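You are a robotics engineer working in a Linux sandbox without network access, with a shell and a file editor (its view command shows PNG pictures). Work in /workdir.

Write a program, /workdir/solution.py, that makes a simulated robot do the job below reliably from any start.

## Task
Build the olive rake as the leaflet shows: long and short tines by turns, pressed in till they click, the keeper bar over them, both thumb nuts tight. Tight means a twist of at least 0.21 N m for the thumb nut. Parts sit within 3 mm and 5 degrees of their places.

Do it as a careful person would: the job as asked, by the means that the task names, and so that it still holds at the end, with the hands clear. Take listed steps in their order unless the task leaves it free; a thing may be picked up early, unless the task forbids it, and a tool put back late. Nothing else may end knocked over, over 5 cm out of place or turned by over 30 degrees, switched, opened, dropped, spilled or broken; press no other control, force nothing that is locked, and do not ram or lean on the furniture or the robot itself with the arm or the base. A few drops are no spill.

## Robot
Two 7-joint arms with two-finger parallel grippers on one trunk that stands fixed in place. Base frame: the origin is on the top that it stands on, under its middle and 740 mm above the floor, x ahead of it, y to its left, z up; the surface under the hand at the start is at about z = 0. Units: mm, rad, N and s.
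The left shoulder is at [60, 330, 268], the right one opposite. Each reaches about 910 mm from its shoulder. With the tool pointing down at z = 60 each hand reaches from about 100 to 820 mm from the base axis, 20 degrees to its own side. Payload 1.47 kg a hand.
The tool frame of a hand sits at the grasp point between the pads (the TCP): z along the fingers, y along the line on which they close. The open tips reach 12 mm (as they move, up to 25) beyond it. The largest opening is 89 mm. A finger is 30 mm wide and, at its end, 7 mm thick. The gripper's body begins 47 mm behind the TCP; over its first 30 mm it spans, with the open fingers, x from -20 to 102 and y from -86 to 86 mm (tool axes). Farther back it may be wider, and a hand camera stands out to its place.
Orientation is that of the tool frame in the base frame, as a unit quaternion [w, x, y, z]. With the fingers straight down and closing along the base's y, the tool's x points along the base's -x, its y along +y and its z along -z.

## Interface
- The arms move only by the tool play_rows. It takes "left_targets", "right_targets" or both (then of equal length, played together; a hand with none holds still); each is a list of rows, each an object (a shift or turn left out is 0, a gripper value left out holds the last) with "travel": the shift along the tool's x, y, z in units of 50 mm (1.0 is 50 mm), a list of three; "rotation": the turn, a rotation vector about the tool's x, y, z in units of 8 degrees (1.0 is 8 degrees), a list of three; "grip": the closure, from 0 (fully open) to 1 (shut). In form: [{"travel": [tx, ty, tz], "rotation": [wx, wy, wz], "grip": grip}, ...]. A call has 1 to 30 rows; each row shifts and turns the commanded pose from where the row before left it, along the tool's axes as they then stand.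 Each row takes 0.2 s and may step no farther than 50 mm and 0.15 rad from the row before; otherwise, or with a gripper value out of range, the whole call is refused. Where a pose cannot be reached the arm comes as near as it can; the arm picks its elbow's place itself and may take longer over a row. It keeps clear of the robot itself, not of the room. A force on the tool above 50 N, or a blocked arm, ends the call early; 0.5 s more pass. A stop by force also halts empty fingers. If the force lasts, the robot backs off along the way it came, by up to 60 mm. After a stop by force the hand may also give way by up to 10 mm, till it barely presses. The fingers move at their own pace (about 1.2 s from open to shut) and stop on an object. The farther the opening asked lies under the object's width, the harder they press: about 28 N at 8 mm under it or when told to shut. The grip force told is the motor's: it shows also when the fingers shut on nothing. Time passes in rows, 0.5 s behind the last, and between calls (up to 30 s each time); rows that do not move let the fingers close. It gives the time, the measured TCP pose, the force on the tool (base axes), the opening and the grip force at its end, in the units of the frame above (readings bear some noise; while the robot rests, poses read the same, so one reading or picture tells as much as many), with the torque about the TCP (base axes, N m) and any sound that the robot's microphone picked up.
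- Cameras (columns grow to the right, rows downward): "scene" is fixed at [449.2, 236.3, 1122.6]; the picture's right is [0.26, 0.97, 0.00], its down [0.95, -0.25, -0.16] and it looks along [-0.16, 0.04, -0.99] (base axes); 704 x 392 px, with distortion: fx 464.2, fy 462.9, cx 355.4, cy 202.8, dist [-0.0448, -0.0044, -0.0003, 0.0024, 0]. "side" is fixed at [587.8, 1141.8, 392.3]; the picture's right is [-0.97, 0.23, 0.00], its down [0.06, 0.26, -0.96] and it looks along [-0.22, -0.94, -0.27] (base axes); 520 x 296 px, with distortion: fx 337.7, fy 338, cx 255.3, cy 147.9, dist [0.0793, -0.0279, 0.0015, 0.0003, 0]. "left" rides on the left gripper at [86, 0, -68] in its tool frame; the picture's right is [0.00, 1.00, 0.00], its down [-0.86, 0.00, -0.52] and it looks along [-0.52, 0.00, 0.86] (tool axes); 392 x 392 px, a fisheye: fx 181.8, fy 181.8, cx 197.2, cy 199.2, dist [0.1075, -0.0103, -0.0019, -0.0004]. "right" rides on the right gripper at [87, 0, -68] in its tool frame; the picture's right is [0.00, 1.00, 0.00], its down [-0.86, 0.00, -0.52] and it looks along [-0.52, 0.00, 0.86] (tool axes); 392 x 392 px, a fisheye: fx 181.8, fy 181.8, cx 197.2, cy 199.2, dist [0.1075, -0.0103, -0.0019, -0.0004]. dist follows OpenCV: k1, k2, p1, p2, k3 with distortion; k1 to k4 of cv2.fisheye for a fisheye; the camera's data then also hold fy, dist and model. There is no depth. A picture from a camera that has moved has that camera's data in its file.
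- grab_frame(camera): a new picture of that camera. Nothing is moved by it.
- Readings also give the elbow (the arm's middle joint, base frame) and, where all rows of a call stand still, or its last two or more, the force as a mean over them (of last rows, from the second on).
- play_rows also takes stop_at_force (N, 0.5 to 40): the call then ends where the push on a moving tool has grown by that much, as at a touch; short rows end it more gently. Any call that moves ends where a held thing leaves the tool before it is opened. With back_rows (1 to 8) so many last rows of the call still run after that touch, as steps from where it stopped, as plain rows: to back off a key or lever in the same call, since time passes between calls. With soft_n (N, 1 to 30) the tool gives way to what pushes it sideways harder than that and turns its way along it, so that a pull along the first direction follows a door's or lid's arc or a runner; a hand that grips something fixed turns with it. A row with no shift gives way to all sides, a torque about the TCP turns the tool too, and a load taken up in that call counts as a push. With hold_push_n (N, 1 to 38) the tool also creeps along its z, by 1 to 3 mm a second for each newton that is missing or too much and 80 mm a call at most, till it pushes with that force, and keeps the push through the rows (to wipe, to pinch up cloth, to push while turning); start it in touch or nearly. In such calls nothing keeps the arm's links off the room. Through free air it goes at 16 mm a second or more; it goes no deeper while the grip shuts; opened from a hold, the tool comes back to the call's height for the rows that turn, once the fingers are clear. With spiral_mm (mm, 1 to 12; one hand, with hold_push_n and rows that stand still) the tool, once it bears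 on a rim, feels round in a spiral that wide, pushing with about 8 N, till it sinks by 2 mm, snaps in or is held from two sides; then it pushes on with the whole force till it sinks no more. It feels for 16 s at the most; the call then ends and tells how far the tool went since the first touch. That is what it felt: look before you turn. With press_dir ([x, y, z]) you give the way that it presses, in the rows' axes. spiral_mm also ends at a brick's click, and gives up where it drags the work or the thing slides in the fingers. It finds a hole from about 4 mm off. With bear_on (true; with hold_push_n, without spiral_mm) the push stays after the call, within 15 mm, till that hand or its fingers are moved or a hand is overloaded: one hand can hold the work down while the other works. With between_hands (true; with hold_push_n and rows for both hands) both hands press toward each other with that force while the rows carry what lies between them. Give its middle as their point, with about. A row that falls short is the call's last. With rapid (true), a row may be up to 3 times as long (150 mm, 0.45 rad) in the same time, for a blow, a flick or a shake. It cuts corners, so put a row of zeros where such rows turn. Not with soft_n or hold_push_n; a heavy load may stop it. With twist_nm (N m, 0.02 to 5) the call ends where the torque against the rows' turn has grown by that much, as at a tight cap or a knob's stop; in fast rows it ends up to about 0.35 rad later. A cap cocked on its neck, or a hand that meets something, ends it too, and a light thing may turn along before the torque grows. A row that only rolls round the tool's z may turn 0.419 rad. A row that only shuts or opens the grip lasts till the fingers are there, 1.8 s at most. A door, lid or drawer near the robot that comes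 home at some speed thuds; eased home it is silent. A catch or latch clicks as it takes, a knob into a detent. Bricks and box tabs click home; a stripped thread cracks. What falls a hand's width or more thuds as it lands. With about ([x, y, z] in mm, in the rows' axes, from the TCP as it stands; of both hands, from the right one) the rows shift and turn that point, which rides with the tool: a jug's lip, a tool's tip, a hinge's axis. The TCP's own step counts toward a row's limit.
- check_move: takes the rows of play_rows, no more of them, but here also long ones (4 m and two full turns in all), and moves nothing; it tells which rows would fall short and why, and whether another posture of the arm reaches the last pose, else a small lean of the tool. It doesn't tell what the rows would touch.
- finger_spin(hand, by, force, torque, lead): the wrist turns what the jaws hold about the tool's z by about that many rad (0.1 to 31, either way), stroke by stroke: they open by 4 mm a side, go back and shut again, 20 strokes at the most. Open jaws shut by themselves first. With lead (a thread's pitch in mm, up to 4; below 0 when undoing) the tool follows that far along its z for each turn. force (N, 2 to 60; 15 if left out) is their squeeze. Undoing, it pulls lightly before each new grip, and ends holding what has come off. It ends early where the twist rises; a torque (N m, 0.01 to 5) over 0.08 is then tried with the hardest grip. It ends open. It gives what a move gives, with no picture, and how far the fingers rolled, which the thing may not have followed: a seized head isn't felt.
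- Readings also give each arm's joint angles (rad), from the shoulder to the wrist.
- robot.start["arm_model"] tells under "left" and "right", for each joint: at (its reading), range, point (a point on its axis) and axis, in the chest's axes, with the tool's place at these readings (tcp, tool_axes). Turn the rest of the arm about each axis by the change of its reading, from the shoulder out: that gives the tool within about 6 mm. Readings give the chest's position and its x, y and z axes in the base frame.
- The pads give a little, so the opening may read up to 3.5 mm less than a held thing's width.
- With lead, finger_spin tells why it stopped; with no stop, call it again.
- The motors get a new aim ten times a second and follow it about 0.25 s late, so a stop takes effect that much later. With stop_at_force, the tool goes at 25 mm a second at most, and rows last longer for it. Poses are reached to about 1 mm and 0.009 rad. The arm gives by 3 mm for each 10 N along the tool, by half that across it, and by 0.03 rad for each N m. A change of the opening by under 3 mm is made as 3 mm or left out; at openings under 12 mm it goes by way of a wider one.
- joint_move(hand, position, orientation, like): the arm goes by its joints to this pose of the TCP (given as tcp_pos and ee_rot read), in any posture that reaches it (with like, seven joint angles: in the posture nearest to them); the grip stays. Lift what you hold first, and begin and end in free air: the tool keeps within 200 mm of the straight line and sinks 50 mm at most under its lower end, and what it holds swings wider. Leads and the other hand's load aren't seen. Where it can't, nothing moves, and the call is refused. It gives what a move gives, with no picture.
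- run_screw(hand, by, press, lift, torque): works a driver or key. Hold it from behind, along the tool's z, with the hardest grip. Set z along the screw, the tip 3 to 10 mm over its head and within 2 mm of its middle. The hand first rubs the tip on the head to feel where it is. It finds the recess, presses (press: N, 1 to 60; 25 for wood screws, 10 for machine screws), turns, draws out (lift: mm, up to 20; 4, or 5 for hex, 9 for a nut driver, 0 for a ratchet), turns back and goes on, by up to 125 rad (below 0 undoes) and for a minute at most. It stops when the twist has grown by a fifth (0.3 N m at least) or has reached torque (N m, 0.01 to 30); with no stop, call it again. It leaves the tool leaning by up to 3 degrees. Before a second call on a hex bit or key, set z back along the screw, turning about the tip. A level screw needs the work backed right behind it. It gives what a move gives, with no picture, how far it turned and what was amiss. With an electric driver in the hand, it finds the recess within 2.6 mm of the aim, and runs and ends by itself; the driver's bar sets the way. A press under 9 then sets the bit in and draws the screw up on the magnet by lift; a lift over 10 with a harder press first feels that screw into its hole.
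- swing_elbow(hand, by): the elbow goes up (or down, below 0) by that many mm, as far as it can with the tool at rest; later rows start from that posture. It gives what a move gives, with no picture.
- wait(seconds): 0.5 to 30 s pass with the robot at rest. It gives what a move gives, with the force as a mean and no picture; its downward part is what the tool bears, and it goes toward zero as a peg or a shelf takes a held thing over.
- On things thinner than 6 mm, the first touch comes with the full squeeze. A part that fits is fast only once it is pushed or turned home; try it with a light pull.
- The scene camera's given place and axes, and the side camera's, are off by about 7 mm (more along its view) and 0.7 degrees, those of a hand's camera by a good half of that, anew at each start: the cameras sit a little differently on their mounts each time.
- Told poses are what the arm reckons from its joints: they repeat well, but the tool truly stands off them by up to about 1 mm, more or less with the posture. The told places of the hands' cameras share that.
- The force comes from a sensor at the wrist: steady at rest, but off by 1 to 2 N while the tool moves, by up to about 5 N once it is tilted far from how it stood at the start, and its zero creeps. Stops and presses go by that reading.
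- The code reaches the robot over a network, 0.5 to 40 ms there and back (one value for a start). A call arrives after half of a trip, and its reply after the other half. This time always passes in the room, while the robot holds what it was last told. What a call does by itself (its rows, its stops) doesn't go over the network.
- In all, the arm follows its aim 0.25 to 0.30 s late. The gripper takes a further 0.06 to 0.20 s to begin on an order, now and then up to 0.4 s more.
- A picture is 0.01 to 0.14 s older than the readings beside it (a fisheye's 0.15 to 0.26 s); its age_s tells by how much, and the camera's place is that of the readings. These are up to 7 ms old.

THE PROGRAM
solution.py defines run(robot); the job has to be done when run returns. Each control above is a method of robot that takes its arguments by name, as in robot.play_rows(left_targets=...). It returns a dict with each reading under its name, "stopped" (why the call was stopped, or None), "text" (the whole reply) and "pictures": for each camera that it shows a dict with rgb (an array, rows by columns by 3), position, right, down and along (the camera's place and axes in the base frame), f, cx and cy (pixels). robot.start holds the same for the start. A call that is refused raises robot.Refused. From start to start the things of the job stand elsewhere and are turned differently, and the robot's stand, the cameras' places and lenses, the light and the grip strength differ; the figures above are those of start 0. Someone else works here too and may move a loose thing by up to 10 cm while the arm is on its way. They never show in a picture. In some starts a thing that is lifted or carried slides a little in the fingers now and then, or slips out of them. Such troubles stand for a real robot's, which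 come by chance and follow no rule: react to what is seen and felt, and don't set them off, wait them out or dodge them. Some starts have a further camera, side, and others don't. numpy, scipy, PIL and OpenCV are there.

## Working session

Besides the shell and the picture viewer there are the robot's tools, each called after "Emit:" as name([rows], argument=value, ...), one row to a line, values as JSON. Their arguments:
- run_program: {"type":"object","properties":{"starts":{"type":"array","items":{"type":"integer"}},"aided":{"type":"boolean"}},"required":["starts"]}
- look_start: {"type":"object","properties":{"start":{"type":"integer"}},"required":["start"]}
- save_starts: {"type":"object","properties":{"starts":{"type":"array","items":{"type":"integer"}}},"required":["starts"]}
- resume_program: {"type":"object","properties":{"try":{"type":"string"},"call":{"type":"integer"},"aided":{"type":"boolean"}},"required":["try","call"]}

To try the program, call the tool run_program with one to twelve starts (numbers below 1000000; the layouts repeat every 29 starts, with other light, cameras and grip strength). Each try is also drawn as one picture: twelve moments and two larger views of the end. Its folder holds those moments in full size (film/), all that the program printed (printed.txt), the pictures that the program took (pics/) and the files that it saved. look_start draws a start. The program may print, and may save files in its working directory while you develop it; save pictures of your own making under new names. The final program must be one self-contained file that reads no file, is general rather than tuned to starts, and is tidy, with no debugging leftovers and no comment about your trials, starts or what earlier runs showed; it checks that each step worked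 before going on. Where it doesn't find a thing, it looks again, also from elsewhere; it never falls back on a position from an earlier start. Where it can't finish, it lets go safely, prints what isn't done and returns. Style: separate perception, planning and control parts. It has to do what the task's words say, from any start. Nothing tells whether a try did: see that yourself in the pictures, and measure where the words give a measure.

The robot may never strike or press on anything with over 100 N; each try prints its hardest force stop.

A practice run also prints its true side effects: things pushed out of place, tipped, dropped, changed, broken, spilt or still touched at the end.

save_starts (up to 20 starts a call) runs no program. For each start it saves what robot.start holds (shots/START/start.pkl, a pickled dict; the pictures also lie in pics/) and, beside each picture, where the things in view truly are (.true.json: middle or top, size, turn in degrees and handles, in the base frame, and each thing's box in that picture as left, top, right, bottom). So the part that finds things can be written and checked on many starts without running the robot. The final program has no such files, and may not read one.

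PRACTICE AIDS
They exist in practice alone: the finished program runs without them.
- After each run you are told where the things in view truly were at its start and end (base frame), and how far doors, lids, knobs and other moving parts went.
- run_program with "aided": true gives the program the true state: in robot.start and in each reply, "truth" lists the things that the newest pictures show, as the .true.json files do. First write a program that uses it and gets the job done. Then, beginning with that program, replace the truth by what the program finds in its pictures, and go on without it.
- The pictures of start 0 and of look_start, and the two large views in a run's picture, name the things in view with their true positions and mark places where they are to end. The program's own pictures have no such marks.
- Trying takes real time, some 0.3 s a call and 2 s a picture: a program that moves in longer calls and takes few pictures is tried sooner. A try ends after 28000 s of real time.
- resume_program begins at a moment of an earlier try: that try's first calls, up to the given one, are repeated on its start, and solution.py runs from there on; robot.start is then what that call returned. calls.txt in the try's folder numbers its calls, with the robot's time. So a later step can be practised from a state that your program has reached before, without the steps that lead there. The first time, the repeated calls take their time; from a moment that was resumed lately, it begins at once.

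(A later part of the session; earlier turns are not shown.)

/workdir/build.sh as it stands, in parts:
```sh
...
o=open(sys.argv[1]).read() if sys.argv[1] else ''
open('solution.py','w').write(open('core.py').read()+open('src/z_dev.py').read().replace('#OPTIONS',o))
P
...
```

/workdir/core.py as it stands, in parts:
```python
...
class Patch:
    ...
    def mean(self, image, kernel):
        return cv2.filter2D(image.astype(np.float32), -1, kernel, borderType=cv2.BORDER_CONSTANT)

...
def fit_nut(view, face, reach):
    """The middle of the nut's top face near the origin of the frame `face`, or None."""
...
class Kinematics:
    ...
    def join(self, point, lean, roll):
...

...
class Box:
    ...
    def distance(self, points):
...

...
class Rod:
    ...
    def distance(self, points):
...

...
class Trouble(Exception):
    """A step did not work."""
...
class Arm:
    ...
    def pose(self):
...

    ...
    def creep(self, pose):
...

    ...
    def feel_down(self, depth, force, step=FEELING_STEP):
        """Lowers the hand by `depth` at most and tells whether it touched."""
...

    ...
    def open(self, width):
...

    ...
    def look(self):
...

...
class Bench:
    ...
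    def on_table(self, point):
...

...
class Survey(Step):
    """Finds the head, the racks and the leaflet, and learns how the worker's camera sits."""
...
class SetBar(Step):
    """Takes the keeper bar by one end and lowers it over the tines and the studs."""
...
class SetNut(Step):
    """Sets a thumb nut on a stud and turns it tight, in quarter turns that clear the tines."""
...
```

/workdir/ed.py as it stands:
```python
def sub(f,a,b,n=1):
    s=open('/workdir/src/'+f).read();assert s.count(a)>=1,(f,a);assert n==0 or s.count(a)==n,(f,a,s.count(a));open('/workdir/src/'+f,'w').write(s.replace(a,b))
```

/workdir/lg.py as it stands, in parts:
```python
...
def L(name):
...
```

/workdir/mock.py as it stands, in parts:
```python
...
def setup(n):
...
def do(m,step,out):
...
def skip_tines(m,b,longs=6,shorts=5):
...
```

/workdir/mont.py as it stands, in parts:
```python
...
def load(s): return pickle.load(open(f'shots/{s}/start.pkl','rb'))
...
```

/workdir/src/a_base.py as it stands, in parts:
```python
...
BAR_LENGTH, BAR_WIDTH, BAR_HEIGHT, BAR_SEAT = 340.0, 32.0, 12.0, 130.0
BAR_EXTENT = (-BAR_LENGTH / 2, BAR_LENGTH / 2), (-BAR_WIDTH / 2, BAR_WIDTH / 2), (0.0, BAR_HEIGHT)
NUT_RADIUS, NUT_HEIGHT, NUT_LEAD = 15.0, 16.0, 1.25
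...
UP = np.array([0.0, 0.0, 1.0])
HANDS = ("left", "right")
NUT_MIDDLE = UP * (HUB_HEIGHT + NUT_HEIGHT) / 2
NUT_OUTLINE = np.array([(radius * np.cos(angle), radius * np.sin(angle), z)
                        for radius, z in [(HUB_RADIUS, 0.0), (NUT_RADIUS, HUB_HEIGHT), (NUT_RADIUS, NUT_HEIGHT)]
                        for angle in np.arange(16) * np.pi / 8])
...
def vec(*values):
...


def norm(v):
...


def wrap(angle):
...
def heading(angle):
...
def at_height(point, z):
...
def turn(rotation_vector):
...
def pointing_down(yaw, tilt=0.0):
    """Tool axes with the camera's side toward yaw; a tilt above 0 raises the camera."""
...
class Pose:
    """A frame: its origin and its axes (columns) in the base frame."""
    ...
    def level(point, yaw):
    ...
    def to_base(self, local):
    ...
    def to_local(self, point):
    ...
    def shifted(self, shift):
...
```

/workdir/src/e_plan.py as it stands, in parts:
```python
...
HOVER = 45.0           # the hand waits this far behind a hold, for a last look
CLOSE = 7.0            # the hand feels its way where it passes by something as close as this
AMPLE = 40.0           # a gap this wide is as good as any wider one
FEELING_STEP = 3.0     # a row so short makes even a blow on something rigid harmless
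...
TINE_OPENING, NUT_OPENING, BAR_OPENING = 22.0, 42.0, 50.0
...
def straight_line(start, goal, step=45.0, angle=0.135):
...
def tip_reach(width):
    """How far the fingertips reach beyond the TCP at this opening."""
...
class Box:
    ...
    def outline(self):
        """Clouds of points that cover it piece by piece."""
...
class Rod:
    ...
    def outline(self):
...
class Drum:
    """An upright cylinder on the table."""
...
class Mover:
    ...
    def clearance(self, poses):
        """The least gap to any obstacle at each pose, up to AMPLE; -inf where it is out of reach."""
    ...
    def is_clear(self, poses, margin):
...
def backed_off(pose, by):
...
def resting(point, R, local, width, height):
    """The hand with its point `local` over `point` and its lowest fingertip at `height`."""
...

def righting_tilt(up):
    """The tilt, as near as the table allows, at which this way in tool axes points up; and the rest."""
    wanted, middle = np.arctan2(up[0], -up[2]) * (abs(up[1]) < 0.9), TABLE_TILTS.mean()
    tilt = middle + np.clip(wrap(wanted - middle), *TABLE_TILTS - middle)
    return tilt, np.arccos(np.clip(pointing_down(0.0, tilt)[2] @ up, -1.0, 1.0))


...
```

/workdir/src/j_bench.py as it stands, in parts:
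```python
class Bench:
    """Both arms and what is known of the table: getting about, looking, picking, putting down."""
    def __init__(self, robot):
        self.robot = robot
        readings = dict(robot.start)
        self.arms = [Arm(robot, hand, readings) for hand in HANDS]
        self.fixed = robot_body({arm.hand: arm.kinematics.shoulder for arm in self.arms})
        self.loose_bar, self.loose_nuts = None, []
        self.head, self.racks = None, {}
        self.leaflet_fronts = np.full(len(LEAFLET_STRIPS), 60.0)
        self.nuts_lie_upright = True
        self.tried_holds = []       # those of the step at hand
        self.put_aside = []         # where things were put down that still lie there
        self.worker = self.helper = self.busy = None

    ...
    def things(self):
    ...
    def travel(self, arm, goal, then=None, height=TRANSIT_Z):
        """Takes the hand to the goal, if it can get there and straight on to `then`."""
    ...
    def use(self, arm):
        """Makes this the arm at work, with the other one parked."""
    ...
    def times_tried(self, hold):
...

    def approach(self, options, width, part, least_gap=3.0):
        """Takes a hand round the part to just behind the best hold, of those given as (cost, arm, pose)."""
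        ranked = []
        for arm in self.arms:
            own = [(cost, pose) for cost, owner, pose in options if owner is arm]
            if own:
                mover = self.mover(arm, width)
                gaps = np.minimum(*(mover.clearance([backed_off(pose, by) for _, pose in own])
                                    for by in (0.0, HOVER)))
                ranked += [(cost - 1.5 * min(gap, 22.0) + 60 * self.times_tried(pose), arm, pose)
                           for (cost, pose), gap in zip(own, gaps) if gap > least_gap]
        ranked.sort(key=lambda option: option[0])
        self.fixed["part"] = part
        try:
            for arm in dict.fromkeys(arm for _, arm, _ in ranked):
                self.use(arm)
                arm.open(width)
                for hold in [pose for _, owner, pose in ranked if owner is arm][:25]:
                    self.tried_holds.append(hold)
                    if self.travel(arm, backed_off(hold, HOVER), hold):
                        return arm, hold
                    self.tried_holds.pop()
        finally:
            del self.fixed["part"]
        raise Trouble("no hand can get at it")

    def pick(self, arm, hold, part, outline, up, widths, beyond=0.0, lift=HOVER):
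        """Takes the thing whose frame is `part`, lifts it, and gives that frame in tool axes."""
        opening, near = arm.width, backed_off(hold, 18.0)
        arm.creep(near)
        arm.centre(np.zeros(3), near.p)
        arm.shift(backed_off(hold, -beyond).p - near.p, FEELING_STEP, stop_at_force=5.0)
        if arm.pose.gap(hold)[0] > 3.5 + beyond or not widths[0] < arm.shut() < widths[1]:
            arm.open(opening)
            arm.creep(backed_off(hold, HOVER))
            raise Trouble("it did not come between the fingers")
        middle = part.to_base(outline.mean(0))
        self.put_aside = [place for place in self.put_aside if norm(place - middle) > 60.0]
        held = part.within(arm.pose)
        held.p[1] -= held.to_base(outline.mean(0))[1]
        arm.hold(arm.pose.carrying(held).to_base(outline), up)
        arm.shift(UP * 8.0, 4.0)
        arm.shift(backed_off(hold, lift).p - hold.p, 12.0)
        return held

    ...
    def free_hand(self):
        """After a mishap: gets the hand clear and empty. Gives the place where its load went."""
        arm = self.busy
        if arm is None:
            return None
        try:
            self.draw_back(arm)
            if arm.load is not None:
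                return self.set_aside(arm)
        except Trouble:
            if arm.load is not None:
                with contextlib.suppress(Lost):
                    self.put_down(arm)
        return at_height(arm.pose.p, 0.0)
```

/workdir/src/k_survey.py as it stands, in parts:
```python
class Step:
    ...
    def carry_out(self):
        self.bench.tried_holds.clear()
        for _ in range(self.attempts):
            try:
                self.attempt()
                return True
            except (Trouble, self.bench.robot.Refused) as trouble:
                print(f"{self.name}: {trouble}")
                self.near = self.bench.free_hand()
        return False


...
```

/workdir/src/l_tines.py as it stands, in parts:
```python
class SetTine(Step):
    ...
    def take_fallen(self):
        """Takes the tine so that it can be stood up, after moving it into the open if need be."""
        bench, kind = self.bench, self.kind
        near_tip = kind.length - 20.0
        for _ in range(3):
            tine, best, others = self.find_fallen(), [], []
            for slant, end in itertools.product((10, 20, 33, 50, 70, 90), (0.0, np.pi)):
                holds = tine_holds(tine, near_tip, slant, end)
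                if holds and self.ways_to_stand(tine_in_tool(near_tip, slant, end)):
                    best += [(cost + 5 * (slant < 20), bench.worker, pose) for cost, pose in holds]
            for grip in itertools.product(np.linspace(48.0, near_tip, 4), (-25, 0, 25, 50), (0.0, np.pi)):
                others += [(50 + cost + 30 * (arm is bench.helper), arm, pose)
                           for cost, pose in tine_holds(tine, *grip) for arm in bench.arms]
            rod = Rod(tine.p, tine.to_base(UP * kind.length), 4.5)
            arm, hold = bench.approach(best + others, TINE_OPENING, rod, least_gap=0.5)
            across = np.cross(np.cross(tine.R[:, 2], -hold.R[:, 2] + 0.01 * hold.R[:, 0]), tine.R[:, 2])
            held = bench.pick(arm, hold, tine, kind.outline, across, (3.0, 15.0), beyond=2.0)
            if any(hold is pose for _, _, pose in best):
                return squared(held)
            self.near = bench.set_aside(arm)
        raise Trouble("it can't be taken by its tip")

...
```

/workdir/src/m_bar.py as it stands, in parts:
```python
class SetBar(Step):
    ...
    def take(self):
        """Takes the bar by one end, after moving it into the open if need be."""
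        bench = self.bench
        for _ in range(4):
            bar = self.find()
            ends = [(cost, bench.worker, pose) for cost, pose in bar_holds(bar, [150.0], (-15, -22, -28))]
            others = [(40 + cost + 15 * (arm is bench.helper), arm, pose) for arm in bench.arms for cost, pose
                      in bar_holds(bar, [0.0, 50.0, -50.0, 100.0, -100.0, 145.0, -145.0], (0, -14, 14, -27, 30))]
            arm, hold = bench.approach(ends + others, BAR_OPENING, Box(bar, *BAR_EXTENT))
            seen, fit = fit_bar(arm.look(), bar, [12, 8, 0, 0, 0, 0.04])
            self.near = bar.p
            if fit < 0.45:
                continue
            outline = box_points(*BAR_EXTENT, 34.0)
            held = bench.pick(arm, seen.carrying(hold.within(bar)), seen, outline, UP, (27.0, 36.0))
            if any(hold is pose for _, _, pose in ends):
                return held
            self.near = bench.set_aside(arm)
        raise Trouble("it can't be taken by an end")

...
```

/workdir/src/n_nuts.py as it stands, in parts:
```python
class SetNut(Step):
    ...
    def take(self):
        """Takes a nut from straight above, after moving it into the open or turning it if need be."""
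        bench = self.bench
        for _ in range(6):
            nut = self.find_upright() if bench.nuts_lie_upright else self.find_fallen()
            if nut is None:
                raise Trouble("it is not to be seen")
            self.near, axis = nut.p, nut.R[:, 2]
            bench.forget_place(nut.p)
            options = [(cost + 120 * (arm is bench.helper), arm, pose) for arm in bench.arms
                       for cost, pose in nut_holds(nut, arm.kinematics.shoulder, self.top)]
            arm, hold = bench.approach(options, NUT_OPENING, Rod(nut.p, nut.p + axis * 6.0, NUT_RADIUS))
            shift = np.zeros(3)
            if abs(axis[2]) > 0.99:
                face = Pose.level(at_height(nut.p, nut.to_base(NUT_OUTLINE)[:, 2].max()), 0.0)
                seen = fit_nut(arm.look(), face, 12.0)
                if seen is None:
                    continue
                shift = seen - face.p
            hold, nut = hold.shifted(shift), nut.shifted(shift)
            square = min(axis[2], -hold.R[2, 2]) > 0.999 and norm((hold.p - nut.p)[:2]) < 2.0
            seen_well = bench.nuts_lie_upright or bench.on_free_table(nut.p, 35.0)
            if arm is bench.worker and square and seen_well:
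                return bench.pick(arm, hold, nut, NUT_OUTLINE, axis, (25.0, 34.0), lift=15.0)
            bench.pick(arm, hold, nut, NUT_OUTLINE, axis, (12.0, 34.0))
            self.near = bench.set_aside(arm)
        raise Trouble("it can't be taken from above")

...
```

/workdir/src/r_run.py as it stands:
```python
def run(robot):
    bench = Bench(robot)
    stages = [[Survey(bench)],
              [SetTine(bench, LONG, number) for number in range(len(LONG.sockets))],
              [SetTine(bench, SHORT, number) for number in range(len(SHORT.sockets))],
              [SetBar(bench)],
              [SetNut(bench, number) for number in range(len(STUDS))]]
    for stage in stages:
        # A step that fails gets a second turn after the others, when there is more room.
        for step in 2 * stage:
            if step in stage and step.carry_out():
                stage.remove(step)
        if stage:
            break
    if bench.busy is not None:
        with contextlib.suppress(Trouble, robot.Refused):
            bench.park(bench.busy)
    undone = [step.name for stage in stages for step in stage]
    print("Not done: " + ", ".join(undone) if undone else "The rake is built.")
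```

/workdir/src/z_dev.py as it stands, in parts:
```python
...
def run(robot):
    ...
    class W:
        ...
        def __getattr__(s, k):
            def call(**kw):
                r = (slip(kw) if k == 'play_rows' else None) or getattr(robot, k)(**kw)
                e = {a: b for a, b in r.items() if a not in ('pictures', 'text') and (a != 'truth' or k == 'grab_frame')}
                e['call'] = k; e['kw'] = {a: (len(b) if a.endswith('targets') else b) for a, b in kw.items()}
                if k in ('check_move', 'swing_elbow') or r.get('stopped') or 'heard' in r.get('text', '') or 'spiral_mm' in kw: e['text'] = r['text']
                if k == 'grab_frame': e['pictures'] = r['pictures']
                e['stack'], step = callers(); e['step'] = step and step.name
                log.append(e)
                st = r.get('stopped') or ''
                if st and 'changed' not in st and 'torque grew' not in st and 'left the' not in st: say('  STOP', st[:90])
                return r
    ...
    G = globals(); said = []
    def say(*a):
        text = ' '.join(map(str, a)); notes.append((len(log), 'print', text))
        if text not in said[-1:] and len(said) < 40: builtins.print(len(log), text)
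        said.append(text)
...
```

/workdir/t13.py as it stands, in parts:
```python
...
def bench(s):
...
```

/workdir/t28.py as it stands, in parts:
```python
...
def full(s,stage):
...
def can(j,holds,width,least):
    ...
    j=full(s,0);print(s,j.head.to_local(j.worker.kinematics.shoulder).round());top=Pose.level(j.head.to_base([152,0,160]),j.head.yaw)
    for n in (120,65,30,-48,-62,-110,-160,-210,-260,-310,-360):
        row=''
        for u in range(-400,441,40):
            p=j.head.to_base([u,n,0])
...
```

```bash
cd /workdir && cat > mock6.py <<'E'
from mock import *
rng=np.random.default_rng(int(sys.argv[1]))
for trial in range(int(sys.argv[2])):
    n=int(rng.integers(29));m,b=setup(n);out=[];do(m,Survey(b),out);out=[];skip_tines(m,b);where=[]
    for p in [p for p in m.parts if p.name in('bar','nut')]:
        for _ in range(200):
            P=Pose.level(p.pose.p+rng.uniform(50,100)*heading(rng.uniform(0,7)),p.pose.yaw+rng.normal(0,.1));pts=P.to_base(p.outline)
            if min(t.distance(pts).min() for t in b.fixed.values())>6 and b.on_table(P.p) and P.p[0]>-130 and all(norm(pts[:,None]-q.pose.to_base(q.outline)).min()>8 for q in m.parts if q is not p): p.pose=P;break
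        where.append(b.head.to_local(p.pose.p)[:2].round().astype(int).tolist()+([round(np.degrees(wrap(p.pose.yaw-b.head.yaw)))] if p.name=='bar' else []))
    for st in [SetBar(b),SetNut(b,0),SetNut(b,1)]: st.attempts=3;do(m,st,out)
    print(n,where,*out,flush=True)
E
export OMP_NUM_THREADS=1 OPENBLAS_NUM_THREADS=1; (timeout 570 python mock6.py 1 40 > v/m_a.txt 2>&1 & timeout 570 python mock6.py 2 40 > v/m_b.txt 2>&1; wait); cat v/m_a.txt v/m_b.txt | wc -l;  cat v/m_a.txt v/m_b.txt | grep -E "FAIL|'[a-z]+ [a-z]|H\[|Error|cpu[2-9][0-9]" | cut -c1-260
```

```text
58
18 [[-168, -107, 4], [109, -231], [352, -195]] 47 98/s14['w[-140. -185.]'] 197/s173['H[-140. -185.]']
1 [[-164, -156, -178], [201, -83], [405, -216]] 61 147/s14['w[-220. -145.]'] 227/cpu51['w[-260. -145.]']
17 [[-295, -274, 158], [171, -24], [289, -157]] 58 125['no hand can get at it'] FAILED 139['no hand can get at it', 'no hand can get at it', 'no hand can get at it']
4 [[0, -205, 5], [188, 22], [213, -312]] 43 FAILED 89['no hand can get at it', 'no hand can get at it', 'no hand can get at it'] FAILED 121['no hand can get at it', 'no hand can get at it', 'no hand can get at it']
4 [[-51, -86, 3], [240, -136], [177, -304]] FAILED 23['no hand can get at it', 'no hand can get at it', 'no hand can get at it'] 71 89['w[ 260. -265.]']
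22 [[-357, -240, -173], [254, -284], [314, -177]] 179/cpu103['w[ 260. -105.]']['there is no way to carry it '] 72 57
```

```bash
cd /workdir && cat > t37.py <<'E'
from lg import *
import sys
for f in sorted(glob.glob(f'runs/{sys.argv[1]}*/log.pkl')):
    d=pickle.load(open(f,'rb'));H=C.Pose.level(*d['head']);log=d['log'];t0=None
    for i,e in enumerate(log):
        if e['call']!='play_rows': continue
        h=[h for h in C.HANDS if h+'_targets' in e['kw']][0]
        if 'shut' in e['stack']: t0=e['clock'];i0=i
        if any(n[0] in(i+1,i+2) and n[1]=='print' and 'slipped' in n[2] for n in d['notes']) and 'open' not in e['stack']:
            prev=next(x for x in log[:i][::-1] if 'clock' in x)
            nxt=next((n for n in d['notes'] if n[0]>i and n[1] in('fit_fallen_tine','fit_fallen_nut','fit_bar') and n[2] is not None),None)
            print(f[5:17],i+1,e['step'],[s for s in e['stack'] if s not in('call','play','follow','go','go_far','take_route','travel','<genexpr>','shift')][0],'t %.1f..%.1f'%(prev['clock']-t0,e['clock']-t0),H.to_local(e[h+'_tcp_pos']).round(),'->',nxt and (nxt[0]-i,H.to_local(nxt[2][0]).round(),(nxt[2][1][:,2]@H.R).round(1)))
E
python t37.py 028
```

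```text
028_start17/ 266 short tine 3 carry t 8.2..9.2 [  0. -45. 290.] -> (42, array([ -6., -72.,   8.]), array([ 0.2, -1. , -0. ]))
028_start17/ 356 short tine 3 stand_up t 2.5..7.2 [-208.  -94.  319.] -> (23, array([-291.,  -95.,    8.]), array([ 1.,  0., -0.]))
028_start17/ 501 keeper bar carry t 2.3..4.6 [-231. -119.   75.] -> (10, array([-119., -153.,    0.]), array([0., 0., 1.]))
028_start22/ 316 short tine 5 carry t 1.6..6.3 [  87. -101.  180.] -> (30, array([114., -94.,   8.]), array([-0.9, -0.3, -0. ]))
028_start22/ 760 keeper bar set_aside t 60.6..62.1 [113. -27. 320.] -> (60, array([ -12., -224.,    0.]), array([0., 0., 1.]))
028_start23/ 144 long tine 5 carry t 1.6..5.8 [-141.  -78.  192.] -> (24, array([-180.,  -63.,    8.]), array([ 1. , -0.2, -0. ]))
028_start23/ 184 long tine 5 stand_up t 2.3..6.5 [-21. -76. 319.] -> (38, array([-161.,  -56.,    8.]), array([ 1. , -0.2, -0. ]))
028_start23/ 308 short tine 1 carry t 1.6..3.9 [ 174. -100.  164.] -> (24, array([193., -37.,   8.]), array([-1. , -0.3, -0. ]))
028_start23/ 695 thumb nut 2 carry t 1.9..6.3 [214. -72. 216.] -> (24, array([144., -78.,   0.]), array([0., 0., 1.]))
028_start25/ 107 long tine 3 carry t 2.5..7.8 [  22. -100.  214.] -> (43, array([  5., -95.,   8.]), array([ 1. , -0.2, -0. ]))
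028_start25/ 759 thumb nut 2 pick t 0.9..2.2 [ 287. -307.   80.] -> (28, array([ 280., -298.,    0.]), array([0., 0., 1.]))
```

```bash
cd /workdir && export OMP_NUM_THREADS=1 OPENBLAS_NUM_THREADS=1; sed -i 's/for n in (120,65,30,-48,-62,-110,-160,-210,-260,-310,-360)/for n in (120,62,32,0,-32,-48,-62,-110,-160,-210,-260,-310,-360)/; s/range(-400,441,40)/range(-420,441,30)/' t28.py; (timeout 570 python t28.py up 0 4 > v/m_a.txt 2>&1 & timeout 570 python t28.py edge 0 4 > v/m_b.txt 2>&1; wait); paste v/m_a.txt v/m_b.txt
```

```text
0 [ 124. -331.  268.]	0 [ 124. -331.  268.]
  120 wwwwwwwwwwwwwwwwwwwwwwwwwwwww	  120 wwwwwwww#w#w#wwhw##wwwwwwwwww
   62 wwwwwwwwww#########wwwwwwwwww	   62 wwwwwwwwww##########wwwwwwwww
   32 wwwwwwwww  ### ###  wwwwwwwww	   32 ##w#www##  ### ###  ####w##ww
    0         #  ##   ##  #        	    0         #  ##   ##  #        
  -32         #  ### ###  h        	  -32         #  ### ###  #        
  -48 wwwwwwwww           wwwww###w	  -48 ###w##w##           ww######w
  -62 wwwwwwwwwwwwwwwwhhhwwwwwwwwww	  -62 wwwwwwwwwwww##hwhhhhwwwwhwwww
 -110 wwwwwwwwwwwwwwwwwwwwwwwwww   	 -110 wwwwwwwwwwwwwwwwwwwwwwwwww   
 -160 wwwwwwwwwwwwwwwwwwwwwwwwwh   	 -160 wwwwwwwwwwwwwwwwwwwwwwwwwh   
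 -210 wwwwwwwwwwwwwwwwwwwwwwwwwwwww	 -210 wwwwwwwwwwwwwwwwwwwwwwwwwwww#
 -260 wwwwwwwwwwwwwwwwwh  hwwwwwwww	 -260 wwwwwwwwwwwwwwwww#  hwwwwwwww
 -310 wwwwwwwwwwwwwwww     hwwwwwww	 -310 wwwwwwwwwwwwwwww     hwwwwwww
 -360 wwwwwwwwwwwwwwww     hwwwwwww	 -360 wwwwwwwwwwwwwwww     hwwwwwww
4 [ -24. -331.  268.]	4 [ -24. -331.  268.]
  120  wwwwwwwwwwwwwwwwwwwwwwwwwwww	  120  wwwwwwww###wh#w##wwwwwwwwwww
   62 wwwwwwwwww#########wwwwwwwwww	   62 wwwwwwwww##########wwwwwwwwww
   32 wwwwwwwww  ### ###  wwwwwwwww	   32 ##w#ww###  ### ###  #ww##wwww
    0         #  ##   ##  #        	    0         #  ##   ##  #        
  -32         #  ### ###  #        	  -32         #  ### ###  #        
  -48 whh####hw           wwwwwwwww	  -48 ########h           www###w#w
  -62 wwwwwwwwwwwhhhhhwwwwwwwwwwwww	  -62 wwwww###w#hhhh#hhw#wwwwwwwwww
 -110 wwh   #wwwwwwwwwwwwwwwwwwwwww	 -110 ww#   #wwwwwwwwwwwwwwwwwwwwww
 -160 ww     wwwwwwwwwwwwwwwwwwwwww	 -160 wh     wwwwwwwwwwwwwwwwwwwwww
 -210 wwwwwwwwwwwwwwwwwwwwwwwwwwwww	 -210 ww##wwwwwwwwwwwwwwwwwwwwwwwww
 -260 wwwwwwwwwwwwh  hwwwwwwwwwwwww	 -260 wwwwwwwwwwwhh  hwwwwwwwwwwwww
 -310 wwwwwwwwwww     hwwwwwwwwwwww	 -310 wwwwwwwwwww     #wwwwwwwwwwww
 -360 wwwwwwwwwww     #wwwwwwwwwwww	 -360 wwwwwwwwwww     #wwwwwwwwwwww
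```

```bash
cd /workdir && cat > /tmp/e.py <<'E'
from ed import *
sub('e_plan.py','''def righting_tilt(up):''','''def pressing_poses(spot):
    """Ways to have the shut fingertips just over a spot, as (cost, pose)."""
    poses = []
    for (tilt, edge), lean, yaw in itertools.product(
            [(0, 0.0), (0, -9.0), (0, 9.0), (-14, 12.0), (14, -12.0), (-27, 13.0), (30, -13.0), (50, -14.0)],
            (0, -20, 20), np.arange(16) * np.pi / 8):
        R = pointing_down(yaw, np.radians(tilt)) @ turn([np.radians(lean), 0.0, 0.0])
        cost = 0.5 * (abs(tilt) + abs(lean) + abs(edge))
        poses.append((cost, resting(spot, R, vec(edge, 0.0, tip_reach(0.0)), 0.0, spot[2] + 5.0)))
    return poses


def ways_out(points, things):
    """Level shifts that take these points away from the things, the most helpful first."""
    shifts = np.array([DRAG * heading(angle) for angle in np.arange(16) * np.pi / 8])
    paths = points + np.linspace(0, 1, 6)[:, None, None, None] * shifts[:, None]
    rooms = np.min([thing.distance(paths) for thing in things], 0)
    gains = (np.minimum(rooms[-1], 80.0) - np.minimum(rooms[0], 80.0)).mean(1)
    free = rooms.min((0, 2)) > rooms[0].min() - 2.0
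    return [shifts[i] for i in np.argsort(-gains) if free[i]]


def righting_tilt(up):''')
sub('e_plan.py','''CLOSE = 7.0 ''','''DRAG = 60.0            # a part that lies in a corner is dragged this far
CLOSE = 7.0 ''')
s=open('src/j_bench.py').read()
a=s.index('    def approach');b=s.index('    def pick')
s=s[:a]+'''    def approach(self, options, width, part, least_gap):
        """Takes a hand round the part to just behind the best pose, of those given as (cost, arm, pose).

        Gives that arm and pose, or None.
        """
        ranked = []
        for arm in self.arms:
            own = [(cost, pose) for cost, owner, pose in options if owner is arm]
            if own:
                mover = self.mover(arm, width)
                gaps = np.minimum(*(mover.clearance([backed_off(pose, by) for _, pose in own])
                                    for by in (0.0, HOVER)))
                ranked += [(cost - 1.5 * min(gap, 22.0) + 60 * self.times_tried(pose), arm, pose)
                           for (cost, pose), gap in zip(own, gaps) if gap > least_gap]
        ranked.sort(key=lambda option: option[0])
        self.fixed["part"] = part
        try:
            for arm in dict.fromkeys(arm for _, arm, _ in ranked):
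                self.use(arm)
                arm.open(width)
                for hold in [pose for _, owner, pose in ranked if owner is arm][:25]:
                    self.tried_holds.append(hold)
                    if self.travel(arm, backed_off(hold, HOVER), hold):
                        return arm, hold
                    self.tried_holds.pop()
        finally:
            del self.fixed["part"]
        return None

    def get_at(self, options, width, part, spots, least_gap=3.0):
        """Like approach. A part that can't be taken is dragged by one of the spots on its top instead."""
        found = self.approach(options, width, part, least_gap)
        if found is None:
            self.drag_out(part, spots)
            raise Trouble("it lay in a corner")
        return found

    def drag_out(self, part, spots):
        options = [(cost + 20 * (arm is self.helper), arm, pose)
                   for spot in spots for cost, pose in pressing_poses(spot) for arm in self.arms]
        found = self.approach(options, 0.0, part, 2.0)
        if found is None:
            raise Trouble("no hand can get at it")
        arm, above = found
        mover = self.mover(arm)
        shift = next((shift for shift in ways_out(spots, self.things().values())
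                      if mover.is_clear(straight_line(above, above.shifted(shift), 10.0), 1.0)), None)
        if shift is not None:
            arm.creep(above)
            arm.feel_down(10.0, 2.0, 1.5)
            arm.shift(-UP * 1.5)
            arm.shift(shift, FEELING_STEP, stop_at_force=12.0)
            arm.shift(UP * 7.0, FEELING_STEP, stop_at_force=12.0)

'''+s[b:]
open('src/j_bench.py','w').write(s)
sub('l_tines.py','''            arm, hold = bench.approach(best + others, TINE_OPENING, rod, least_gap=0.5)
''','''            spots = tine.to_base(kind.outline[3::2]) + UP * 4.0
            arm, hold = bench.get_at(best + others, TINE_OPENING, rod, spots, least_gap=0.5)
''')
sub('m_bar.py','''            arm, hold = bench.approach(ends + others, BAR_OPENING, Box(bar, *BAR_EXTENT))
''','''            spots = bar.to_base([[u, 0.0, BAR_HEIGHT] for u in (0, -75, 75, -150, 150)])
            arm, hold = bench.get_at(ends + others, BAR_OPENING, Box(bar, *BAR_EXTENT), spots)
''')
sub('n_nuts.py','''            arm, hold = bench.approach(options, NUT_OPENING, Rod(nut.p, nut.p + axis * 6.0, NUT_RADIUS))
            shift = np.zeros(3)
            if abs(axis[2]) > 0.99:
                face = Pose.level(at_height(nut.p, nut.to_base(NUT_OUTLINE)[:, 2].max()), 0.0)
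                seen = fit_nut(arm.look(), face, 12.0)
                if seen is None:
                    continue
                shift = seen - face.p
''','''            top = at_height(nut.to_base(NUT_MIDDLE), nut.to_base(NUT_OUTLINE)[:, 2].max())
            arm, hold = bench.get_at(options, NUT_OPENING, Drum(at_height(top, 0.0), NUT_RADIUS, top[2]), top[None])
            shift = np.zeros(3)
            if abs(axis[2]) > 0.99:
                seen = fit_nut(arm.look(), Pose.level(top, 0.0), 12.0)
                if seen is None:
                    continue
                shift = seen - top
''')
E
PYTHONPATH=.:$PYTHONPATH python /tmp/e.py && ./build.sh && cat > t38.py <<'E'
from t28 import *
rng=np.random.default_rng(0)
for s in map(int,sys.argv[2:]):
    j=full(s,0);print(s,j.head.to_local(j.worker.kinematics.shoulder).round());top=Pose.level(j.head.to_base([152,0,160]),j.head.yaw)
    for n in (62,32,0,-32,-48,-62):
        row=''
        for u in range(-420,441,30):
            p=j.head.to_base([u,n,0])
            z=12 if abs(u)<140 and abs(n)<40 else 0
            if min(t.distance(p+UP*(z+14)) for k,t in j.fixed.items() if 'neck' not in k)<13.9 or min(j.fixed[h+' flange'].distance(p+UP*5) for h in HANDS)<14: row+=' ';continue
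            spot=p+UP*(z+(16 if sys.argv[1]=='up' else 30));P=pressing_poses(spot)
            row+=can(j,lambda arm:P,0.,2.0) if ways_out(spot[None],j.things().values()) else 'x'
        print('%5d'%n,row,flush=True)
E
export OMP_NUM_THREADS=1 OPENBLAS_NUM_THREADS=1; (timeout 570 python t38.py up 0 4 > v/m_a.txt 2>&1 & timeout 570 python t38.py edge 0 4 > v/m_b.txt 2>&1; wait); paste v/m_a.txt v/m_b.txt
```

```text
0 [ 124. -331.  268.]	0 [ 124. -331.  268.]
   62 wwwwwwwwwwwwwwwwwwwwwwwwwwwww	   62 wwwwwwwwwwwwwwwwwwwwwwwwwwwww
   32 wwwwwwwww  ### ###  wwwwwwwww	   32 wwwwwwwww  ### ###  wwwwwwwww
    0         w  ##   ##  w        	    0         w  ##   ##  w        
  -32         w  hhh h##  w        	  -32         w  whh h#w  w        
  -48 wwwwwwwww           wwwwwwwww	  -48 wwwwwwwww           wwwwwwwww
  -62 wwwwwwwwwwwwwwwwwwwwwwwwwwwww	  -62 wwwwwwwwwwwwwwwwwwwwwwwwwwwww
4 [ -24. -331.  268.]	4 [ -24. -331.  268.]
   62 wwwwwwwwwwwwwwwwwwwwwwwwwwwww	   62 wwwwwwwwwwwwwwwwwwwwwwwwwwwww
   32 wwwwwwwww  ### ###  wwwwwwwww	   32 wwwwwwwww  ### ###  wwwwwwwww
    0         w  ##   ##  w        	    0         w  ##   ##  w        
  -32         w  ##h hhh  w        	  -32         w  ##w hhh  w        
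  -48 wwwwwwwww           wwwwwwwww	  -48 wwwwwwwww           wwwwwwwww
  -62 wwwwwwwwwwwwwwwwwwwwwwwwwwwww	  -62 wwwwwwwwwwwwwwwwwwwwwwwwwwwww
```

```bash
cd /workdir && cat > /tmp/e.py <<'E'
from ed import *
sub('k_survey.py','''            except (Trouble, self.bench.robot.Refused) as trouble:
                print(f"{self.name}: {trouble}")
''','''            except self.bench.mishaps as mishap:
                print(f"{self.name}: {mishap}")
''')
sub('j_bench.py','''        self.robot = robot
        readings''','''        self.robot = robot
        # A picture that shows nothing of use may also make a fit fail outright.
        self.mishaps = (Trouble, robot.Refused, ValueError, IndexError, ArithmeticError, cv2.error)
        readings''')
sub('j_bench.py','''        except Trouble:
            if arm.load is not None:
                with contextlib.suppress(Lost):
''','''        except self.mishaps:
            if arm.load is not None:
                with contextlib.suppress(*self.mishaps):
''')
sub('r_run.py','contextlib.suppress(Trouble, robot.Refused)','contextlib.suppress(*bench.mishaps)')
sub('z_dev.py','''    def say(*a):
        text = ' '.join(map(str, a));''','''    def say(*a):
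        if sys.exc_info()[0] and not issubclass(sys.exc_info()[0], Trouble): a = a + (traceback.format_exc()[-500:],)
        text = ' '.join(map(str, a));''')
sub('z_dev.py',"and 'left the' not in st:","and 'left the' not in st and 'it sank' not in st:")
E
PYTHONPATH=.:$PYTHONPATH python /tmp/e.py && cat > x_drag.py <<'E'
DROPS = {'tine': (0.25, 0.1, 7.5), 'bar': (0.2, 0.1, 7.5), 'nut': (0.6, 0.2, 7.5)}
_get_at, _ways_out = Bench.get_at, ways_out
def _into_corner(self, options, width, part, spots, least_gap=3.0):
    global ways_out
    if self.tried_holds: return _get_at(self, options, width, part, spots, least_gap)
    def inward(points, things):
        gap = lambda s: np.min([t.distance(at_height(points.mean(0), 8.0) + s) for t in things])
        return sorted((70 * heading(a) for a in np.arange(16) * np.pi / 8), key=gap)
    ways_out = inward
    try: self.drag_out(part, spots)
    finally: ways_out = _ways_out
    raise Trouble("(dragged in)")
Bench.get_at = _into_corner
E
./build.sh x_drag.py; cp -r src keep/src_029; OMP_NUM_THREADS=1 python mock.py late 0 14
```

```text
0 85 | 48 97/s14['w[-140. -185.]'] 69
14 85/s5 | 60 129['w[-140. -185.]'] 141/s35['w[-140. -185.]']
```

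Emit:
run_program(starts=[0,1,4,6], aided=true)

```text
start 0: the program ran to its end; ended at 1307 s after 907 calls; force stops 0; side effects: none; picture: runs/029_start0/film.png
truly, at the start (base frame, mm): keeper bar middle [462.0, 499.0, 6.0], turned -111.0 degrees; long tine middle [661.0, 477.0, 89.0], turned -135.0 degrees; long tine middle [637.0, 453.0, 89.0], turned -135.0 degrees; long tine middle [613.0, 429.0, 89.0], turned -135.0 degrees; long tine middle [589.0, 405.0, 89.0], turned -135.0 degrees; long tine middle [565.0, 381.0, 89.0], turned -135.0 degrees; long tine middle [541.0, 357.0, 89.0], turned -135.0 degrees; short tine middle [204.0, 20.0, 69.0], turned -135.0 degrees; short tine middle [180.0, -4.0, 69.0], turned -135.0 degrees; short tine middle [156.0, -28.0, 69.0], turned -135.0 degrees; short tine middle [132.0, -52.0, 69.0], turned -135.0 degrees; short tine middle [107.0, -76.0, 69.0], turned -135.0 degrees; thumb nut middle [179.0, 355.0, 8.0], turned 128.0 degrees; thumb nut middle [115.0, 111.0, 8.0], turned -156.0 degrees; leaflet middle [547.0, 100.0, 133.0], turned -132.0 degrees; rake head middle [382.0, 184.0, 88.0], turned -135.0 degrees
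truly, at the end (base frame, mm): keeper bar middle [463.0, 499.0, 6.0], turned -111.0 degrees; long tine middle [460.0, 262.0, 177.0], turned -135.0 degrees; long tine middle [429.0, 231.0, 177.0], turned -135.0 degrees; long tine middle [398.0, 200.0, 177.0], turned -135.0 degrees; long tine middle [367.0, 168.0, 177.0], turned -135.0 degrees; long tine middle [336.0, 137.0, 177.0], turned -135.0 degrees; long tine middle [305.0, 106.0, 177.0], turned 35.0 degrees; short tine middle [445.0, 246.0, 157.0], turned -136.0 degrees; short tine middle [414.0, 215.0, 157.0], turned -137.0 degrees; short tine middle [382.0, 184.0, 157.0], turned -84.0 degrees; short tine middle [612.0, 429.0, 69.0], turned 25.0 degrees; short tine middle [107.0, -76.0, 69.0], turned -135.0 degrees; thumb nut middle [179.0, 355.0, 8.0], turned 128.0 degrees; thumb nut middle [115.0, 111.0, 8.0], turned -156.0 degrees; leaflet middle [547.0, 100.0, 133.0], turned -132.0 degrees
61 long tine 1: it slipped out of the fingers
101 long tine 1: (dragged in)
360 short tine 3: it slipped out of the fingers
399 short tine 3: (dragged in)
506 short tine 4: it slipped out of the fingers
540 short tine 4: (dragged in)
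665 short tine 4: it slipped out of the fingers
771 short tine 4: the left arm fell short of its aim
775 short tine 4: there is no way to it
791 short tine 5: there is no way to it
823 short tine 4: there is no way to it
855 short tine 5: there is no way to it
903 Not done: short tine 4, short tine 5, keeper bar, thumb nut 1, thumb nut 2
real 1455 s, cpu 65 s

start 1: the program ran to its end; ended at 732 s after 944 calls; force stops 0; side effects: none; picture: runs/029_start1/film.png
truly, at the start (base frame, mm): keeper bar middle [259.0, 383.0, 6.0], turned 42.0 degrees; long tine middle [590.0, 407.0, 89.0], turned -135.0 degrees; long tine middle [566.0, 383.0, 89.0], turned -135.0 degrees; long tine middle [542.0, 359.0, 89.0], turned -135.0 degrees; long tine middle [518.0, 335.0, 89.0], turned -135.0 degrees; long tine middle [494.0, 311.0, 89.0], turned -135.0 degrees; long tine middle [470.0, 287.0, 89.0], turned -135.0 degrees; short tine middle [133.0, -51.0, 69.0], turned -135.0 degrees; short tine middle [109.0, -75.0, 69.0], turned -135.0 degrees; short tine middle [85.0, -99.0, 69.0], turned -135.0 degrees; short tine middle [61.0, -123.0, 69.0], turned -135.0 degrees; short tine middle [37.0, -147.0, 69.0], turned -135.0 degrees; thumb nut middle [53.0, 81.0, 8.0], turned -151.0 degrees; thumb nut middle [-83.0, 67.0, 8.0], turned 15.0 degrees; rake head middle [311.0, 113.0, 88.0], turned -135.0 degrees; leaflet middle [593.0, 8.0, 133.0], turned -136.0 degrees
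truly, at the end (base frame, mm): keeper bar middle [259.0, 383.0, 6.0], turned 42.0 degrees; long tine middle [389.0, 191.0, 177.0], turned -135.0 degrees; long tine middle [358.0, 160.0, 177.0], turned -135.0 degrees; long tine middle [327.0, 129.0, 177.0], turned -135.0 degrees; long tine middle [296.0, 98.0, 177.0], turned -135.0 degrees; long tine middle [265.0, 66.0, 177.0], turned -135.0 degrees; long tine middle [234.0, 35.0, 177.0], turned -135.0 degrees; short tine middle [374.0, 175.0, 157.0], turned -135.0 degrees; short tine middle [590.0, 407.0, 69.0], turned 56.0 degrees; short tine middle [85.0, -99.0, 69.0], turned -135.0 degrees; short tine middle [61.0, -123.0, 69.0], turned -135.0 degrees; short tine middle [37.0, -147.0, 69.0], turned -135.0 degrees; thumb nut middle [52.0, 82.0, 8.0], turned -150.0 degrees; thumb nut middle [-83.0, 67.0, 8.0], turned 15.0 degrees; leaflet middle [593.0, 8.0, 133.0], turned -136.0 degrees; rake head middle [312.0, 113.0, 88.0], turned -135.0 degrees
238 short tine 2: it slipped out of the fingers
283 short tine 2: (dragged in)
367 short tine 2: it slipped out of the fingers
431 short tine 2: the left arm fell short of its aim
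439 short tine 2: there is no way to it
471 short tine 3: there is no way to it
535 short tine 4: there is no way to it
599 short tine 5: there is no way to it
663 short tine 2: there is no way to it
real 862 s, cpu 52 s

start 4: the program ran to its end; ended at 1335 s after 830 calls; force stops 0; side effects: none; picture: runs/029_start4/film.png
truly, at the start (base frame, mm): keeper bar middle [164.0, -181.0, 6.0], turned -40.0 degrees; long tine middle [18.0, 166.0, 89.0], turned -45.0 degrees; long tine middle [42.0, 142.0, 89.0], turned -45.0 degrees; long tine middle [66.0, 118.0, 89.0], turned -45.0 degrees; long tine middle [90.0, 94.0, 89.0], turned -45.0 degrees; long tine middle [114.0, 70.0, 89.0], turned -45.0 degrees; long tine middle [138.0, 46.0, 89.0], turned -45.0 degrees; short tine middle [475.0, -291.0, 69.0], turned -45.0 degrees; short tine middle [499.0, -315.0, 69.0], turned -45.0 degrees; short tine middle [523.0, -340.0, 69.0], turned -45.0 degrees; short tine middle [547.0, -364.0, 69.0], turned -45.0 degrees; short tine middle [571.0, -388.0, 69.0], turned -45.0 degrees; thumb nut middle [416.0, -298.0, 8.0], turned 169.0 degrees; thumb nut middle [266.0, -421.0, 8.0], turned -67.0 degrees; rake head middle [311.0, -113.0, 88.0], turned -45.0 degrees; leaflet middle [462.0, 31.0, 133.0], turned -37.0 degrees
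truly, at the end (base frame, mm): keeper bar middle [312.0, -115.0, 136.0], turned 134.0 degrees; long tine middle [234.0, -36.0, 177.0], turned -45.0 degrees; long tine middle [265.0, -67.0, 177.0], turned -45.0 degrees; long tine middle [296.0, -98.0, 177.0], turned -45.0 degrees; long tine middle [327.0, -129.0, 177.0], turned -45.0 degrees; long tine middle [358.0, -161.0, 177.0], turned -45.0 degrees; long tine middle [389.0, -192.0, 177.0], turned -45.0 degrees; short tine middle [250.0, -51.0, 157.0], turned -45.0 degrees; short tine middle [281.0, -82.0, 157.0], turned -46.0 degrees; short tine middle [312.0, -114.0, 157.0], turned -45.0 degrees; short tine middle [343.0, -145.0, 157.0], turned -45.0 degrees; short tine middle [374.0, -176.0, 157.0], turned -43.0 degrees; thumb nut middle [204.0, -6.0, 150.0], turned -158.0 degrees; thumb nut middle [419.0, -222.0, 150.0], turned -53.0 degrees; leaflet middle [462.0, 31.0, 133.0], turned -37.0 degrees; rake head middle [312.0, -114.0, 88.0], turned -45.0 degrees
300 short tine 5: it slipped out of the fingers
347 keeper bar: (dragged in)
428 thumb nut 1: (dragged in)
466 thumb nut 1: it slipped out of the fingers
691 thumb nut 2: (dragged in)
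827 The rake is built.
real 1778 s, cpu 27 s

start 6: the program ran to its end; ended at 3403 s after 2494 calls; force stops 0; side effects: none; picture: runs/029_start6/film.png
truly, at the start (base frame, mm): keeper bar middle [119.0, -204.0, 6.0], turned 133.0 degrees; long tine middle [88.0, 95.0, 89.0], turned -45.0 degrees; long tine middle [112.0, 71.0, 89.0], turned -45.0 degrees; long tine middle [136.0, 47.0, 89.0], turned -45.0 degrees; long tine middle [161.0, 23.0, 89.0], turned -45.0 degrees; long tine middle [185.0, -1.0, 89.0], turned -45.0 degrees; long tine middle [209.0, -25.0, 89.0], turned -45.0 degrees; short tine middle [546.0, -362.0, 69.0], turned -45.0 degrees; short tine middle [570.0, -386.0, 69.0], turned -45.0 degrees; short tine middle [594.0, -410.0, 69.0], turned -45.0 degrees; short tine middle [618.0, -434.0, 69.0], turned -45.0 degrees; short tine middle [642.0, -458.0, 69.0], turned -45.0 degrees; thumb nut middle [422.0, -384.0, 8.0], turned -25.0 degrees; thumb nut middle [390.0, -446.0, 8.0], turned 34.0 degrees; rake head middle [382.0, -184.0, 88.0], turned -45.0 degrees; leaflet middle [561.0, 6.0, 133.0], turned -63.0 degrees
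truly, at the end (base frame, mm): keeper bar middle [244.0, -223.0, 89.0], turned -132.0 degrees; long tine middle [305.0, -106.0, 177.0], turned -45.0 degrees; long tine middle [336.0, -137.0, 177.0], turned -45.0 degrees; long tine middle [367.0, -168.0, 177.0], turned -45.0 degrees; long tine middle [398.0, -200.0, 177.0], turned -45.0 degrees; long tine middle [429.0, -231.0, 177.0], turned -44.0 degrees; long tine middle [460.0, -262.0, 177.0], turned -44.0 degrees; short tine middle [320.0, -122.0, 157.0], turned -45.0 degrees; short tine middle [351.0, -153.0, 157.0], turned -45.0 degrees; short tine middle [382.0, -184.0, 157.0], turned 164.0 degrees; short tine middle [413.0, -215.0, 157.0], turned -103.0 degrees; short tine middle [444.0, -246.0, 157.0], turned -44.0 degrees; thumb nut middle [423.0, -385.0, 8.0], turned -21.0 degrees; thumb nut middle [390.0, -446.0, 8.0], turned 34.0 degrees; leaflet middle [561.0, 6.0, 133.0], turned -63.0 degrees
254 short tine 3: it slipped out of the fingers
292 short tine 3: (dragged in)
357 short tine 3: it slipped out of the fingers
427 short tine 3: it does not stand in its hole
525 short tine 4: it slipped out of the fingers
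555 short tine 4: (dragged in)
679 keeper bar: (dragged in)
715 keeper bar: it slipped out of the fingers
857 keeper bar: it is not to be seen
2490 Not done: keeper bar, thumb nut 1, thumb nut 2
real 3754 s, cpu 169 s
```

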